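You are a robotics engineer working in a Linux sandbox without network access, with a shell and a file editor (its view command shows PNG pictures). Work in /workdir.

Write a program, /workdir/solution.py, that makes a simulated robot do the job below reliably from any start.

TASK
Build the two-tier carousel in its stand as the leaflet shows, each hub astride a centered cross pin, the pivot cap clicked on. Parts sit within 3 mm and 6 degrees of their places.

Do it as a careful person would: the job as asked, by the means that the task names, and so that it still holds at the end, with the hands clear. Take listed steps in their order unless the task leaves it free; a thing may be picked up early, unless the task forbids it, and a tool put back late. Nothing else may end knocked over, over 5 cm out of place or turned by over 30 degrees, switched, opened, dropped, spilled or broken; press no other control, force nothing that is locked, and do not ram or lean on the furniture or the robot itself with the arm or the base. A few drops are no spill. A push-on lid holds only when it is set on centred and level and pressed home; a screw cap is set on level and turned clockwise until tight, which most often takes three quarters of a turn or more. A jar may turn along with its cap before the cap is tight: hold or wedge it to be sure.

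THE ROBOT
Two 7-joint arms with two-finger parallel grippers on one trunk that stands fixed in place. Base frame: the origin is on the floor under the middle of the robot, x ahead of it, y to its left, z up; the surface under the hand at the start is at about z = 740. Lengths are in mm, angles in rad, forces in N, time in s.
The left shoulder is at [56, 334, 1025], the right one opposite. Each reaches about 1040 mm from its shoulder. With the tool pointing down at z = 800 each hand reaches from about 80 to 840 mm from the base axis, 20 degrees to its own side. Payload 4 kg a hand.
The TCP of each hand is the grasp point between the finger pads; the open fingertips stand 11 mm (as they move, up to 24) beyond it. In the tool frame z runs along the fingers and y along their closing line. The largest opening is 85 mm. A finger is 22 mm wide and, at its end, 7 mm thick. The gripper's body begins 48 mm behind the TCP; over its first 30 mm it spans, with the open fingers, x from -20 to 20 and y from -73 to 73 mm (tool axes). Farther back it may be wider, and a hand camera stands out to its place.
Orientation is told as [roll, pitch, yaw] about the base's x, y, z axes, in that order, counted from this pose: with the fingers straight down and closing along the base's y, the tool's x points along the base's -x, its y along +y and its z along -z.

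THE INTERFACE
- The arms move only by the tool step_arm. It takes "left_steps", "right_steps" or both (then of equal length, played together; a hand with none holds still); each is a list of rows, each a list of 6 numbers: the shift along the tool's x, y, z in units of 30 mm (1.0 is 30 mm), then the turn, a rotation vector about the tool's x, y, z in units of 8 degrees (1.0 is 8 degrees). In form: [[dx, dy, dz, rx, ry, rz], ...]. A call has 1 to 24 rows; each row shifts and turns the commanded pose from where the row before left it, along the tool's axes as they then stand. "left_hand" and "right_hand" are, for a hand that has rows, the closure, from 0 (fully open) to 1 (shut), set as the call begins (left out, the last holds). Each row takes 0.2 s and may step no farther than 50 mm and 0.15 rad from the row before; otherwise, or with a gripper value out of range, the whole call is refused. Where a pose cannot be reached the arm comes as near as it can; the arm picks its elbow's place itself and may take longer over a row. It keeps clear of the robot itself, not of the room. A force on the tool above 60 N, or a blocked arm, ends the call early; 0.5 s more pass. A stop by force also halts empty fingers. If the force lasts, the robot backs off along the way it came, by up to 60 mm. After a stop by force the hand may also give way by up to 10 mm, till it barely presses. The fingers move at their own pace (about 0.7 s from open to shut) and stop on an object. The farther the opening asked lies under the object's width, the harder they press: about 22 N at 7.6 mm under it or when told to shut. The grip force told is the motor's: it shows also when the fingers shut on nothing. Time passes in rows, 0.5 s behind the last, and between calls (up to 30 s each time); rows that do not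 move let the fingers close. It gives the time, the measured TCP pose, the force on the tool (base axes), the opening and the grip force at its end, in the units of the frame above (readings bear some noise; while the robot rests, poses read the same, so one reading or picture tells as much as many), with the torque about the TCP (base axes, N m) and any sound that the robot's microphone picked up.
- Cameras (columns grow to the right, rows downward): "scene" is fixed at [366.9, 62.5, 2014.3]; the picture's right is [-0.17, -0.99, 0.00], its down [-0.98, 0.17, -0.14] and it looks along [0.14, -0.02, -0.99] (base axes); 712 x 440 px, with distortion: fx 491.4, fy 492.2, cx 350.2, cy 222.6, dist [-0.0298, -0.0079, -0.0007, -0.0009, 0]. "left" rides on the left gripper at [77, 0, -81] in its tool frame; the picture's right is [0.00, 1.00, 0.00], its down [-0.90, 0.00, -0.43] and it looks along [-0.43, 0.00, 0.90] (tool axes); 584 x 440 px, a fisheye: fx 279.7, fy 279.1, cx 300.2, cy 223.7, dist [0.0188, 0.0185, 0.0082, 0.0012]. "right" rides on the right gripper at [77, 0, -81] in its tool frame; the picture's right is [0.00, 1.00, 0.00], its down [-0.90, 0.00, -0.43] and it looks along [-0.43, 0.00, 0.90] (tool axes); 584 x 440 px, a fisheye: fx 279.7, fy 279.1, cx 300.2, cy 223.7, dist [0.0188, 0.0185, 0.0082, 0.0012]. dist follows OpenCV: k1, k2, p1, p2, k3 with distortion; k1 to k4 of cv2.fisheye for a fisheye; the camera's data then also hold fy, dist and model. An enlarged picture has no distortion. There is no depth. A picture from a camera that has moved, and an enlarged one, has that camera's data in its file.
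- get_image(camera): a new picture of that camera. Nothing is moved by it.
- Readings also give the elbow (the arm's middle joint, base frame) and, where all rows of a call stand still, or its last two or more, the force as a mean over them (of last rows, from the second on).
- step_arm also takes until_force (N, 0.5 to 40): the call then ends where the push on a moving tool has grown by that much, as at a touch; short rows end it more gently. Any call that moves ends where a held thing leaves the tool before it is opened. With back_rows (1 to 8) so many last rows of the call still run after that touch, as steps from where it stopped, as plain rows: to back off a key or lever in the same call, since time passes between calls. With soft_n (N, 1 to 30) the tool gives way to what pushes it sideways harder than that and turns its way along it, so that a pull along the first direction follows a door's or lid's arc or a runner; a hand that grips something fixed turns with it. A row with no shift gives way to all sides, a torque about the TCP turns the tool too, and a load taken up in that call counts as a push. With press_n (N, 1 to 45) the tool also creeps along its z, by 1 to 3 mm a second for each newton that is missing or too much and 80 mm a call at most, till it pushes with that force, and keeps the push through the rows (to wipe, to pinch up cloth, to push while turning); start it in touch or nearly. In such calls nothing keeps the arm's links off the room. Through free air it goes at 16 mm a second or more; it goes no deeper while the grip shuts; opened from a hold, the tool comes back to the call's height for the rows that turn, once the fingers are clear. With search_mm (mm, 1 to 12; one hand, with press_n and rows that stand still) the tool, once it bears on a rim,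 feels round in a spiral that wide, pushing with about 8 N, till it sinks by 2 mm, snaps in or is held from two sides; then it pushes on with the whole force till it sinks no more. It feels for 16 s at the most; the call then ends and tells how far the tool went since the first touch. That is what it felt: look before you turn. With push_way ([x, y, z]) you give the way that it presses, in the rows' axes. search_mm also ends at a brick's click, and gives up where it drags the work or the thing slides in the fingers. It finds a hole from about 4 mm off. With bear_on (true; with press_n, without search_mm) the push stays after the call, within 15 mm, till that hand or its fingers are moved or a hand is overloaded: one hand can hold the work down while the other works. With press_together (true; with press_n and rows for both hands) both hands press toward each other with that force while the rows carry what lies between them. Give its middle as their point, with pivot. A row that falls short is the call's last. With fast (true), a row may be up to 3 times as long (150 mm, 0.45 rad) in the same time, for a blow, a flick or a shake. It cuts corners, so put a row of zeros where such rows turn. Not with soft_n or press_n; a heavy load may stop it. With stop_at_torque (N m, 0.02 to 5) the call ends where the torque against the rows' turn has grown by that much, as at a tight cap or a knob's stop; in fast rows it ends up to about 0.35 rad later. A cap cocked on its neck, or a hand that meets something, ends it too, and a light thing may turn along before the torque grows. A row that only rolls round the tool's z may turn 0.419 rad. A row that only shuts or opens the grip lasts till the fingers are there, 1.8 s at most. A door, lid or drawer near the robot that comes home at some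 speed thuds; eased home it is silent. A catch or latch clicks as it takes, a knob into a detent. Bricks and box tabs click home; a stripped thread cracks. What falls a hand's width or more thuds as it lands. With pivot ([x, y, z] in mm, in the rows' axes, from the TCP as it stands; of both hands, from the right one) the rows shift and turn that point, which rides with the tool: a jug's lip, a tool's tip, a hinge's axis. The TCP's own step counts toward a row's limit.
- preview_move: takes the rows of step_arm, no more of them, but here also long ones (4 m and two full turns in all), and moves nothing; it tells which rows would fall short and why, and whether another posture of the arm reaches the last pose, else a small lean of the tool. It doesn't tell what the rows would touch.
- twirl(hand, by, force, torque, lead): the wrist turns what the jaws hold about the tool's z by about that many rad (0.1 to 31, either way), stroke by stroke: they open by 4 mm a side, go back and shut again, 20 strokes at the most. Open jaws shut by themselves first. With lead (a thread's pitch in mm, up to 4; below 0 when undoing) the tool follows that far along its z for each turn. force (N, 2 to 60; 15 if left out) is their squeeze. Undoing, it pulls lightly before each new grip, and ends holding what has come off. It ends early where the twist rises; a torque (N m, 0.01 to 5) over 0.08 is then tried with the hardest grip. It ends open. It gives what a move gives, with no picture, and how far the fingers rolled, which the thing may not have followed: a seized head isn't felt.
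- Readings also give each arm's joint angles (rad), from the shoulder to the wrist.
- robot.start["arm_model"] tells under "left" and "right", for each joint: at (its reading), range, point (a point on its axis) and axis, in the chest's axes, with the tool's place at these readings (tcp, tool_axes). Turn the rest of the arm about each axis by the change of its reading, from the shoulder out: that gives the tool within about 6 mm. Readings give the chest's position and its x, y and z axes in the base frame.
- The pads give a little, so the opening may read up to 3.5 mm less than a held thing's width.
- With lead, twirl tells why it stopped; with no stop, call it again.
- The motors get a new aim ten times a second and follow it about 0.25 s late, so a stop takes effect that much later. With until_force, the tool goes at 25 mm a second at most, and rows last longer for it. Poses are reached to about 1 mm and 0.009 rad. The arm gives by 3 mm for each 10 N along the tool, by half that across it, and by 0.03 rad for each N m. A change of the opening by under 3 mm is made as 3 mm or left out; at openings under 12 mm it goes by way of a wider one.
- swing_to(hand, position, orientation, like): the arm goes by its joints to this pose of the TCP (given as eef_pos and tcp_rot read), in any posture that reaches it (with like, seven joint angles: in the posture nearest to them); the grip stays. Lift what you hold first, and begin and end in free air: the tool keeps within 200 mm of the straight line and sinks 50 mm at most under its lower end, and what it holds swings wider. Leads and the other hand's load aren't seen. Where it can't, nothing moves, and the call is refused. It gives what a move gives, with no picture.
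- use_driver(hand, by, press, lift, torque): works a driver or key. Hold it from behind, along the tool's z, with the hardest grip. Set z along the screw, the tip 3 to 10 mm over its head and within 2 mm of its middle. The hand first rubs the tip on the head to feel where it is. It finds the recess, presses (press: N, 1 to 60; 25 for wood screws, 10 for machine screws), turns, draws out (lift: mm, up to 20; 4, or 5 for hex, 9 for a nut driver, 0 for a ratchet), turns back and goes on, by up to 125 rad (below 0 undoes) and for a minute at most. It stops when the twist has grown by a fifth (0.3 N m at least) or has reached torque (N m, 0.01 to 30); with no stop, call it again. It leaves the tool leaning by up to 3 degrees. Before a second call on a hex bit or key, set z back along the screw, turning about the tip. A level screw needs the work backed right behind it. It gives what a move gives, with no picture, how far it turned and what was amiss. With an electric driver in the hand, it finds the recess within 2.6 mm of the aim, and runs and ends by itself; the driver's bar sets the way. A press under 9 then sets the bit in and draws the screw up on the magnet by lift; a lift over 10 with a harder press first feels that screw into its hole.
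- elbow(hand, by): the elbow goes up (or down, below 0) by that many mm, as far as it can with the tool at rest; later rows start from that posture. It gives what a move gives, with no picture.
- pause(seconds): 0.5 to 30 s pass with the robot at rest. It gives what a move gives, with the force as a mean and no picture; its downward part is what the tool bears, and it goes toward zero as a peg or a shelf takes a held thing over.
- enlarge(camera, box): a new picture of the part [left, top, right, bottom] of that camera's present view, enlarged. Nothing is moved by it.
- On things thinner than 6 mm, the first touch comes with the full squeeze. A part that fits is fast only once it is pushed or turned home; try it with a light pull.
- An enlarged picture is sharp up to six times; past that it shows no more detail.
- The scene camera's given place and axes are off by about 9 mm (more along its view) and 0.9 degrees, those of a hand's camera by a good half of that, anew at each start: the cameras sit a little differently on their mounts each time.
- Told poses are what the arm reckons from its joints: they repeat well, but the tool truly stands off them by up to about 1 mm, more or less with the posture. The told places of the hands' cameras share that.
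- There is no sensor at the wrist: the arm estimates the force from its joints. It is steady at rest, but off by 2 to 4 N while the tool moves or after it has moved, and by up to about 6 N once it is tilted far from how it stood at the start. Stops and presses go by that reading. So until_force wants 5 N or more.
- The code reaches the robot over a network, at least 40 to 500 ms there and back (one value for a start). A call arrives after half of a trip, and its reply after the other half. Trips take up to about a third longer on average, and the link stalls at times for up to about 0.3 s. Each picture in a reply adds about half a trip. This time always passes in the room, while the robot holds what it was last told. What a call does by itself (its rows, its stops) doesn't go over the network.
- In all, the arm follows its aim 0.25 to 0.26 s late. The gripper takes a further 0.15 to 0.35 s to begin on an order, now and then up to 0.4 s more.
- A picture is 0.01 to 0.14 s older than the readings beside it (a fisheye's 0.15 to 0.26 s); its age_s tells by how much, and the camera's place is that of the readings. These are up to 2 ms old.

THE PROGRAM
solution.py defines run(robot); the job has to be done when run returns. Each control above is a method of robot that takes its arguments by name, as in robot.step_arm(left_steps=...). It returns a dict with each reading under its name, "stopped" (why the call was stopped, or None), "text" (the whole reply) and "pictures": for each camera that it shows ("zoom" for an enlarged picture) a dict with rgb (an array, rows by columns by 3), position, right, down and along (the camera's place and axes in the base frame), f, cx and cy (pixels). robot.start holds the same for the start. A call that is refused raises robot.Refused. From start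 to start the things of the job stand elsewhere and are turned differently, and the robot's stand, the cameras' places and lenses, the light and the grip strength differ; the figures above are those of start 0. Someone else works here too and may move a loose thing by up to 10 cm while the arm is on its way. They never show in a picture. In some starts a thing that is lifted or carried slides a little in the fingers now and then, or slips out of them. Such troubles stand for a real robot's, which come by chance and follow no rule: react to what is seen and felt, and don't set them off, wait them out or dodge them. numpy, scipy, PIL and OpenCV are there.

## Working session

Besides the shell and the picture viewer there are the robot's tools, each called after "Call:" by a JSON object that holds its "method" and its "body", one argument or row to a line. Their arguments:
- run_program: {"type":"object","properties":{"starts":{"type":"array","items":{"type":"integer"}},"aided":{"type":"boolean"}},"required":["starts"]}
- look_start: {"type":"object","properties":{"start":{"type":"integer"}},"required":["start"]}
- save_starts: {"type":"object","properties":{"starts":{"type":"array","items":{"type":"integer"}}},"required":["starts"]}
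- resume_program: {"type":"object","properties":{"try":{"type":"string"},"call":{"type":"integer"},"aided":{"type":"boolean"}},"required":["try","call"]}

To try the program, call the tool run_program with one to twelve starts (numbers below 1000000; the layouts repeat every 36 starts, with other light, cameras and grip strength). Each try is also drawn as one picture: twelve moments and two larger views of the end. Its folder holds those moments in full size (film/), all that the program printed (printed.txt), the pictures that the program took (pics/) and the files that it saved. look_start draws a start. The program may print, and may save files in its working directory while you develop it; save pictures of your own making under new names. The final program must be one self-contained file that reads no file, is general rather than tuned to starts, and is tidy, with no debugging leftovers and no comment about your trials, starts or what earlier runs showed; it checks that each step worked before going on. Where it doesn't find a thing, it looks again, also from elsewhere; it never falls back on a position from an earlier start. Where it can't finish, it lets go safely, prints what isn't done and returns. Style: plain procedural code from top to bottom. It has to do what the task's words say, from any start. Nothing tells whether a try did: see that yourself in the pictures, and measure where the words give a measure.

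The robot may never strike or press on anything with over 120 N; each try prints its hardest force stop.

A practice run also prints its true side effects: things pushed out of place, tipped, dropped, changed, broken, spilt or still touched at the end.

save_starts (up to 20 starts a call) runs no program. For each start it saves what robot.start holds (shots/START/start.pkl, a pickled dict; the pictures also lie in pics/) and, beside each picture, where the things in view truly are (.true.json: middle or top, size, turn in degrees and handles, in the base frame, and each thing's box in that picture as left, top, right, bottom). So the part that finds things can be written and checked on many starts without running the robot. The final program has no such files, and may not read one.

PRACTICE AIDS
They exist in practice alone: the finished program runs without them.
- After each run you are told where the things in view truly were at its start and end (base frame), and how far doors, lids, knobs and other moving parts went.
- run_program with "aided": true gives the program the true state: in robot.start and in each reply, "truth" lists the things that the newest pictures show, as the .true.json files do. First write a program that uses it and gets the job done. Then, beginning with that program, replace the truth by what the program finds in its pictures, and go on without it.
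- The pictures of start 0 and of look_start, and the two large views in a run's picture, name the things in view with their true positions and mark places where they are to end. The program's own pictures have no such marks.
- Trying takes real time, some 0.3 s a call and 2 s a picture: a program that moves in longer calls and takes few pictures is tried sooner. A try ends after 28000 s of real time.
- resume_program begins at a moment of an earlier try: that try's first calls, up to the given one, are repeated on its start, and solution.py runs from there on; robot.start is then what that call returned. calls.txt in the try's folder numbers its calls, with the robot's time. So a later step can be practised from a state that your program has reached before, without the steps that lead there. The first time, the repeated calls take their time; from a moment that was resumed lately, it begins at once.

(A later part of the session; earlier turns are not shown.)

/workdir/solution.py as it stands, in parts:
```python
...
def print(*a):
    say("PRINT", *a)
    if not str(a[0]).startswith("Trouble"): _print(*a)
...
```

```bash
cd /workdir
for r in 58 67 130; do echo == $r; grep -n "^DROP\|^TROUBLE\|^REFOUND\|   tray:\|confirmed\|^RESULT partition\|FAILED" runs/036_start$r/log.txt | cut -c1-170 | grep -v "RESULT partition . [01]\." | head -70; done
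```

```text
== 58
421:DROP partition 1 [451.65  -3.09 920.75] rpy [  0.     0.23 -75.09]
439:RESULT partition 1 3.57 [ 0.61 -7.14  2.8   6.29  0.62 -2.16]
466:RESULT partition 1 8.56 [  0.01 -13.31   9.26  -0.28   1.99   4.77]
497:RESULT partition 1 9.63 [ 0.34 -7.29 10.33 -3.44 11.78 -0.34]
571:DROP partition 2 [ 460.46 -154.22  947.37] rpy [  0.11  -0.52 -80.81]
590:   tray: [([462, -154, 886], 12, 0.79), ([465, -155, 899], 3, 0.51), ([463, -149, 887], 10, 0.49), ([461, -152, 877], 0, 0.46), ([474, -146, 863], 68, 0.41), ([474, -
614:   confirmed True
615:REFOUND partition 2 [ 463.21 -154.01  886.43] rpy [ 0.8  11.92 99.41]
787:DROP partition 4 [554.9  -98.86 934.08] rpy [0.8  0.06 9.35]
805:   tray: [([555, -122, 863], 91, 0.49), ([555, -121, 853], 90, 0.45), ([524, -132, 853], 90, 0.44), ([556, -123, 863], 67, 0.43), ([559, -122, 873], 89, 0.41), ([556,
829:   confirmed True
830:REFOUND partition 4 [ 555.45 -121.58  862.48] rpy [  98.04    8.15 -162.76]
951:DROP collar 1 [ 450.88  -66.12 1115.84] rpy [   0.14    0.02 -165.19]
967:   tray: [([423, -18, 850], 1, 0.62), ([426, -20, 868], 178, 0.46)]
985:   confirmed True
986:REFOUND collar 1 [423.37 -18.38 849.22] rpy [-0.78 -0.34  0.  ]
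1075:TROUBLE in fetch the pin 2 slipped out of the fingers
1213:DROP hub 2 [ 480.33  -41.22 1114.17] rpy [-0.17  0.   14.79]
1229:   tray: [([430, 9, 883], 121, 0.45), ([427, 8, 881], 123, 0.44)]
1246:   confirmed True
1247:REFOUND hub 2 [424.95   7.9  880.19] rpy [124.07   2.8   97.81]
1374:TROUBLE in feed the tray 2 is not seen in the hand
1563:DROP partition 6 [ 436.54   -7.63 1060.43] rpy [  0.28   0.57 -73.17]
1609:TROUBLE in misfit the partition 6 is not seen in its place
1624:   tray: [([457, -11, 1002], 66, 0.46), ([457, -11, 1001], 113, 0.45), ([439, -14, 1026], 11, 0.44), ([461, 1, 1004], 89, 0.42)]
1645:   confirmed False
1697:   confirmed False
1711:TROUBLE in refind dev: not found in four looks
1811:DROP partition 8 [ 414.23  -61.69 1094.71] rpy [-0.56  0.06 16.28]
1826:   tray: [([455, -3, 993], 90, 0.73), ([457, -1, 1001], 66, 0.64), ([457, -1, 1001], 114, 0.63), ([409, -75, 1003], 66, 0.62), ([409, -75, 1003], 114, 0.59), ([409, 
1848:   confirmed True
1849:REFOUND partition 8 [455.41  -3.41 992.11] rpy [88.36  0.41 56.82]
1881:TROUBLE in fetch the fingers missed the partition 8
2090:RESULT partition 8 17.54 [ 0.44  2.09 18.24 -2.51 11.14 -0.8 ]
2175:RESULT partition 8 14.95 [-1.32  5.53 15.65 -1.67 10.88 -0.67]
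2391:TROUBLE in enter the partition 8 does not go in
2415:TROUBLE in feed the tray 2 is not where it was
2439:TROUBLE in feed the tray 2 is not where it was
2463:TROUBLE in feed the tray 2 is not where it was
2553:RESULT partition 8 15.04 [ 3.12 -0.64 15.74 -3.26 13.43  0.55]
2636:RESULT partition 8 15.03 [ 1.83 -0.48 15.73 -5.1  12.95  0.42]
2851:TROUBLE in enter the partition 8 does not go in
3011:RESULT partition 8 16.12 [-1.59 -0.3  16.82 -0.1  12.1  -0.3 ]
3195:RESULT partition 8 16.84 [ 1.24 -0.16 17.54  0.68 12.83 -0.05]
3311:RESULT partition 8 15.42 [-2.42  0.58 16.12  0.55 10.3   0.25]
3523:TROUBLE in enter the partition 8 does not go in
3594:DROP collar 2 [ 475.   -113.15 1154.54] rpy [   0.31    0.07 -178.48]
3608:   tray: [([455, -136, 1008], 180, 0.68)]
3624:   confirmed True
3625:REFOUND collar 2 [ 455.38 -136.58 1006.71] rpy [-178.18    0.73    0.01]
3654:TROUBLE in fetch the fingers missed the collar 2
3787:DROP cap [ 485.55  -93.12 1095.49] rpy [  -0.36    0.14 -148.34]
3821:TROUBLE in misfit the cap is not seen in its place
3835:   tray: []
3867:   confirmed False
3884:   confirmed False
3901:   confirmed False
3919:   confirmed False
3936:   confirmed False
3971:   confirmed False
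3989:   confirmed False
4005:   confirmed False
4039:   confirmed False
4056:   confirmed False
4075:TROUBLE in refind dev: not found in four looks
== 67
424:DROP partition 1 [526.52 -93.77 980.87] rpy [0.4  0.   5.37]
442:   tray: [([515, -117, 865], 91, 0.55), ([515, -118, 852], 90, 0.49), ([516, -117, 871], 90, 0.41)]
462:   confirmed True
463:REFOUND partition 1 [ 514.71 -117.56  866.78] rpy [  92.94   12.59 -176.06]
583:DROP partition 2 [ 311.77 -107.23  959.34] rpy [  -1.19   -0.06 -173.95]
601:   tray: [([334, -104, 886], 14, 0.55)]
620:   confirmed True
621:REFOUND partition 2 [ 335.33 -104.76  888.4 ] rpy [ 0.73 12.67  4.62]
726:DROP partition 3 [387.38  -3.44 920.65] rpy [-0.17 -0.74 96.43]
772:TROUBLE in misfit the partition 3 is not seen in its place
789:   tray: [([388, -6, 874], 1, 0.59), ([389, -2, 886], 12, 0.45), ([396, -11, 859], 115, 0.43)]
810:   confirmed True
811:REFOUND partition 3 [388.04  -5.69 875.38] rpy [ 0.11  2.34 95.53]
922:DROP partition 4 [ 448.61 -151.69  921.63] rpy [ -0.28  -0.8  -83.65]
940:RESULT partition 4 3.86 [  1.18   7.72 -17.26  -1.13   0.34  -1.23]
946:TROUBLE in regrasp the fingers missed the partition 4
965:RESULT partition 4 2.54 [  2.46   2.78 -20.78  -0.04   5.02  -1.79]
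973:TROUBLE in regrasp the fingers missed the partition 4
992:RESULT partition 4 2.48 [  2.39   2.16 -22.03   0.12   4.91  -2.08]
1022:DROP collar 1 [ 392.99  -97.46 1142.83] rpy [  0.14   0.25 125.  ]
1040:   tray: [([378, -108, 876], 132, 0.44)]
1058:   confirmed False
1150:   confirmed False
1169:   confirmed False
1185:   confirmed False
1186:TROUBLE in refind dev: not found in four looks
1306:DROP hub 2 [ 385.74  -71.09 1129.31] rpy [  0.    -0.17 -84.77]
1324:   tray: [([348, -25, 850], 2, 0.62)]
1341:   confirmed True
1342:REFOUND hub 2 [348.61 -25.3  850.23] rpy [  0.61   1.8  118.54]
1518:TROUBLE in present the partition 5 slipped out of the fingers
1524:   tray: []
1552:   confirmed True
1553:REFOUND partition 5 [643.7  192.37 784.83] rpy [-0.22 -0.25  4.86]
1659:DROP partition 6 [ 501.66  -99.03 1060.19] rpy [-0.39 -0.29  5.49]
1775:DROP partition 8 [ 394.56   -1.72 1060.8 ] rpy [ -0.11   1.09 -85.19]
1793:RESULT partition 8 8.55 [  1.53 -12.93   9.25   3.77  11.93  -1.75]
1925:DROP cap [ 398.86  -78.94 1096.87] rpy [ -0.09  -0.08 125.13]
1959:TROUBLE in misfit the cap is not seen in its place
1973:   tray: [([320, -152, 1002], 90, 0.5), ([481, -141, 1003], 89, 0.44)]
1988:   confirmed True
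1989:REFOUND cap [ 320.99 -151.98 1003.08] rpy [  86.4     0.01 -148.99]
2018:TROUBLE in fetch the fingers missed the cap
2048:TROUBLE in fetch the fingers missed the cap
2076:TROUBLE in fetch the fingers missed the cap
2106:TROUBLE in fetch the fingers missed the cap
2134:TROUBLE in fetch the fingers missed the cap
2164:TROUBLE in fetch the fingers missed the cap
== 130
421:DROP partition 1 [ 376.56 -108.11  984.36] rpy [-0.45  0.17 15.66]
441:   tray: [([394, -82, 865], 88, 0.55), ([394, -81, 866], 91, 0.53), ([393, -83, 853], 90, 0.53), ([395, -81, 864], 67, 0.52), ([395, -81, 865], 114, 0.51), ([395, -80
471:   confirmed True
472:REFOUND partition 1 [395.46 -81.34 866.37] rpy [86.97 12.22  3.74]
594:DROP partition 2 [544.66 -22.06 950.44] rpy [-0.11  0.17 15.6 ]
612:   tray: [([551, -21, 877], 1, 0.53), ([556, -18, 888], 13, 0.52), ([547, -19, 897], 2, 0.51)]
634:   confirmed True
635:REFOUND partition 2 [550.8  -20.59 876.88] rpy [   0.92    0.11 -165.11]
806:DROP partition 4 [463.42   0.71 919.29] rpy [ -0.4   -0.06 -73.71]
822:   tray: []
871:TROUBLE in refind dev: not found in four looks
902:DROP collar 1 [ 498.08  -50.11 1095.76] rpy [   0.05   -0.23 -104.3 ]
935:TROUBLE in misfit the collar 1 is not seen in its place
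953:   tray: [([528, -21, 869], 179, 0.76), ([529, -21, 874], 157, 0.45), ([527, -21, 864], 25, 0.41)]
973:   confirmed True
974:REFOUND collar 1 [527.72 -20.39 869.07] rpy [179.38   0.3    0.01]
1409:DROP partition 6 [ 471.04 -144.44 1097.26] rpy [  0.    -1.09 -74.29]
1425:   tray: []
1455:   confirmed True
1456:REFOUND partition 6 [ 303.07 -286.02  746.34] rpy [107.83  -0.55  89.59]
1460:TROUBLE in hover neither hand can take the partition 6 to its place
1466:   tray: []
1504:TROUBLE in refind dev: not found in four looks
1572:RESULT partition 7 4.45 [-0.62  0.71  5.15 -2.51  0.4  -0.05]
1599:RESULT partition 7 4.89 [-0.32  0.63  5.59 -1.54  1.11  0.01]
1626:RESULT partition 7 4.61 [ 0.72  0.67  5.31 -1.54  2.01 -0.05]
1653:RESULT partition 7 4.17 [ 0.95  0.79  4.87 -2.32  1.64  0.07]
1680:RESULT partition 7 3.96 [ 0.84  0.85  4.66 -2.66  1.87  0.14]
1709:RESULT partition 7 4.09 [ 0.98  0.26  4.79 -1.23  2.03  0.12]
1736:RESULT partition 7 4.44 [ 1.01  0.39  5.14 -0.93  1.64  0.16]
1763:RESULT partition 7 4.33 [ 0.42  0.38  5.03 -0.84  0.57  0.12]
1790:RESULT partition 7 4.52 [ 0.72  0.57  5.22 -2.06  1.37  0.13]
1817:RESULT partition 7 4.65 [ 1.38  0.63  5.35 -2.16  1.67  0.19]
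1844:RESULT partition 7 4.58 [ 0.63  0.21  5.28 -0.55  0.53  0.18]
1873:RESULT partition 7 4.19 [ 0.39  0.3   4.89 -0.72  0.62  0.28]
1900:RESULT partition 7 4.08 [ 0.81  0.28  4.78 -0.98  2.01  0.15]
1929:RESULT partition 7 4.28 [ 1.12  0.36  4.98 -1.32  1.84  0.18]
1956:RESULT partition 7 4.31 [ 0.52  0.14  5.01 -0.65  0.74 -0.07]
1999:DROP partition 8 [ 554.15  -38.91 1063.57] rpy [-0.77 -2.18 16.16]
2017:RESULT partition 8 9.21 [-0.11 16.12  9.91 -0.75 11.82  0.23]
2090:DROP collar 2 [ 459.31  -68.4  1096.84] rpy [  -0.21    0.03 -149.88]
2121:TROUBLE in misfit the collar 2 is not seen in its place
2136:   tray: [([421, -30, 1009], 180, 0.65), ([422, -29, 1012], 159, 0.43)]
2153:   confirmed True
2154:REFOUND collar 2 [ 420.9   -29.77 1008.47] rpy [178.68  -0.74   0.01]
2271:DROP cap [ 513.8   -96.96 1123.91] rpy [   0.1     0.34 -134.91]
2285:   tray: [([616, -77, 1006], 90, 0.54)]
2300:   confirmed True
2301:REFOUND cap [ 615.52  -77.13 1005.91] rpy [  90.49    0.01 -123.95]
2305:TROUBLE in hover neither hand can take the cap to its place
2319:   tray: [([616, -77, 1006], 90, 0.52)]
2334:   confirmed True
2335:REFOUND cap [ 616.1   -77.18 1005.27] rpy [  90.45    0.02 -123.87]
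2339:TROUBLE in hover neither hand can take the cap to its place
2353:   tray: []
2419:   confirmed False
2434:   confirmed False
2468:   confirmed False
2483:   confirmed False
2484:TROUBLE in refind dev: not found in four looks
```

```bash
cd /workdir && ls -d runs/03[4-9]* && ls runs/035_start31/ | head -20 && md5sum solution.py runs/035_*/solution.py | sort | uniq -c -w32 && wc -l solution.py runs/035_start31/solution.py && cat dev/build.py && diff -rq src src_run035
```

```text
runs/034_start108
runs/034_start111
runs/034_start113
runs/034_start116
runs/034_start118
runs/034_start121
runs/035_start20
runs/035_start21
runs/035_start22
runs/035_start23
runs/035_start24
runs/035_start25
runs/035_start26
runs/035_start27
runs/035_start28
runs/035_start29
runs/035_start30
runs/035_start31
runs/036_start130
runs/036_start58
runs/036_start67
calls.txt
film
film.png
mount.pkl
pics
printed.txt
solution.py
      1 806414a22879b8e2f26f3b314e283d0e  solution.py
     12 a33bee1fb3f952c1b9d94a36a50e88fe  runs/035_start20/solution.py
  2011 solution.py
  1804 runs/035_start31/solution.py
  3815 total
"""build.py [devscript]: concatenates src/*.py (+ dev logging + a dev script) into solution.py"""
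import sys,glob
s="\n\n".join(open(f).read().rstrip("\n")+"\n" for f in sorted(glob.glob('/workdir/src/*.py')))
if len(sys.argv)>1:
    s+="\n\n"+open('/workdir/dev/log.py').read()
    for f in sys.argv[1:]:
        if f!='log': s+="\n\n"+open(f).read()
open('/workdir/solution.py','w').write(s)
compile(s,'solution.py','exec')
Files src/a_base.py and src_run035/a_base.py differ
Files src/d_find.py and src_run035/d_find.py differ
Files src/e_handle.py and src_run035/e_handle.py differ
```

```bash
cd /workdir && cp runs/035_start31/solution.py solution.py && md5sum solution.py runs/035_start20/solution.py runs/036_start58/solution.py && python3 -c "
import ast
s=open('solution.py').read(); t=ast.parse(s)
print('run defined:', sum(isinstance(n,ast.FunctionDef) and n.name=='run' for n in t.body))
" && grep -nE "^(import|from) " solution.py; echo "file access / truth:"; grep -nE "\bopen\(|pickle|np\.(load|save)|imread|imwrite|truth" solution.py
```

```text
a33bee1fb3f952c1b9d94a36a50e88fe  solution.py
a33bee1fb3f952c1b9d94a36a50e88fe  runs/035_start20/solution.py
806414a22879b8e2f26f3b314e283d0e  runs/036_start58/solution.py
run defined: 1
6:import math
7:from contextlib import suppress
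8:from functools import lru_cache, reduce
9:from itertools import combinations, product
11:import cv2
12:import numpy as np
13:from numpy.linalg import inv, norm
14:from scipy.optimize import least_squares
15:from scipy.sparse.csgraph import dijkstra
16:from scipy.spatial import cKDTree
17:from scipy.spatial.transform import Rotation
file access / truth:
```

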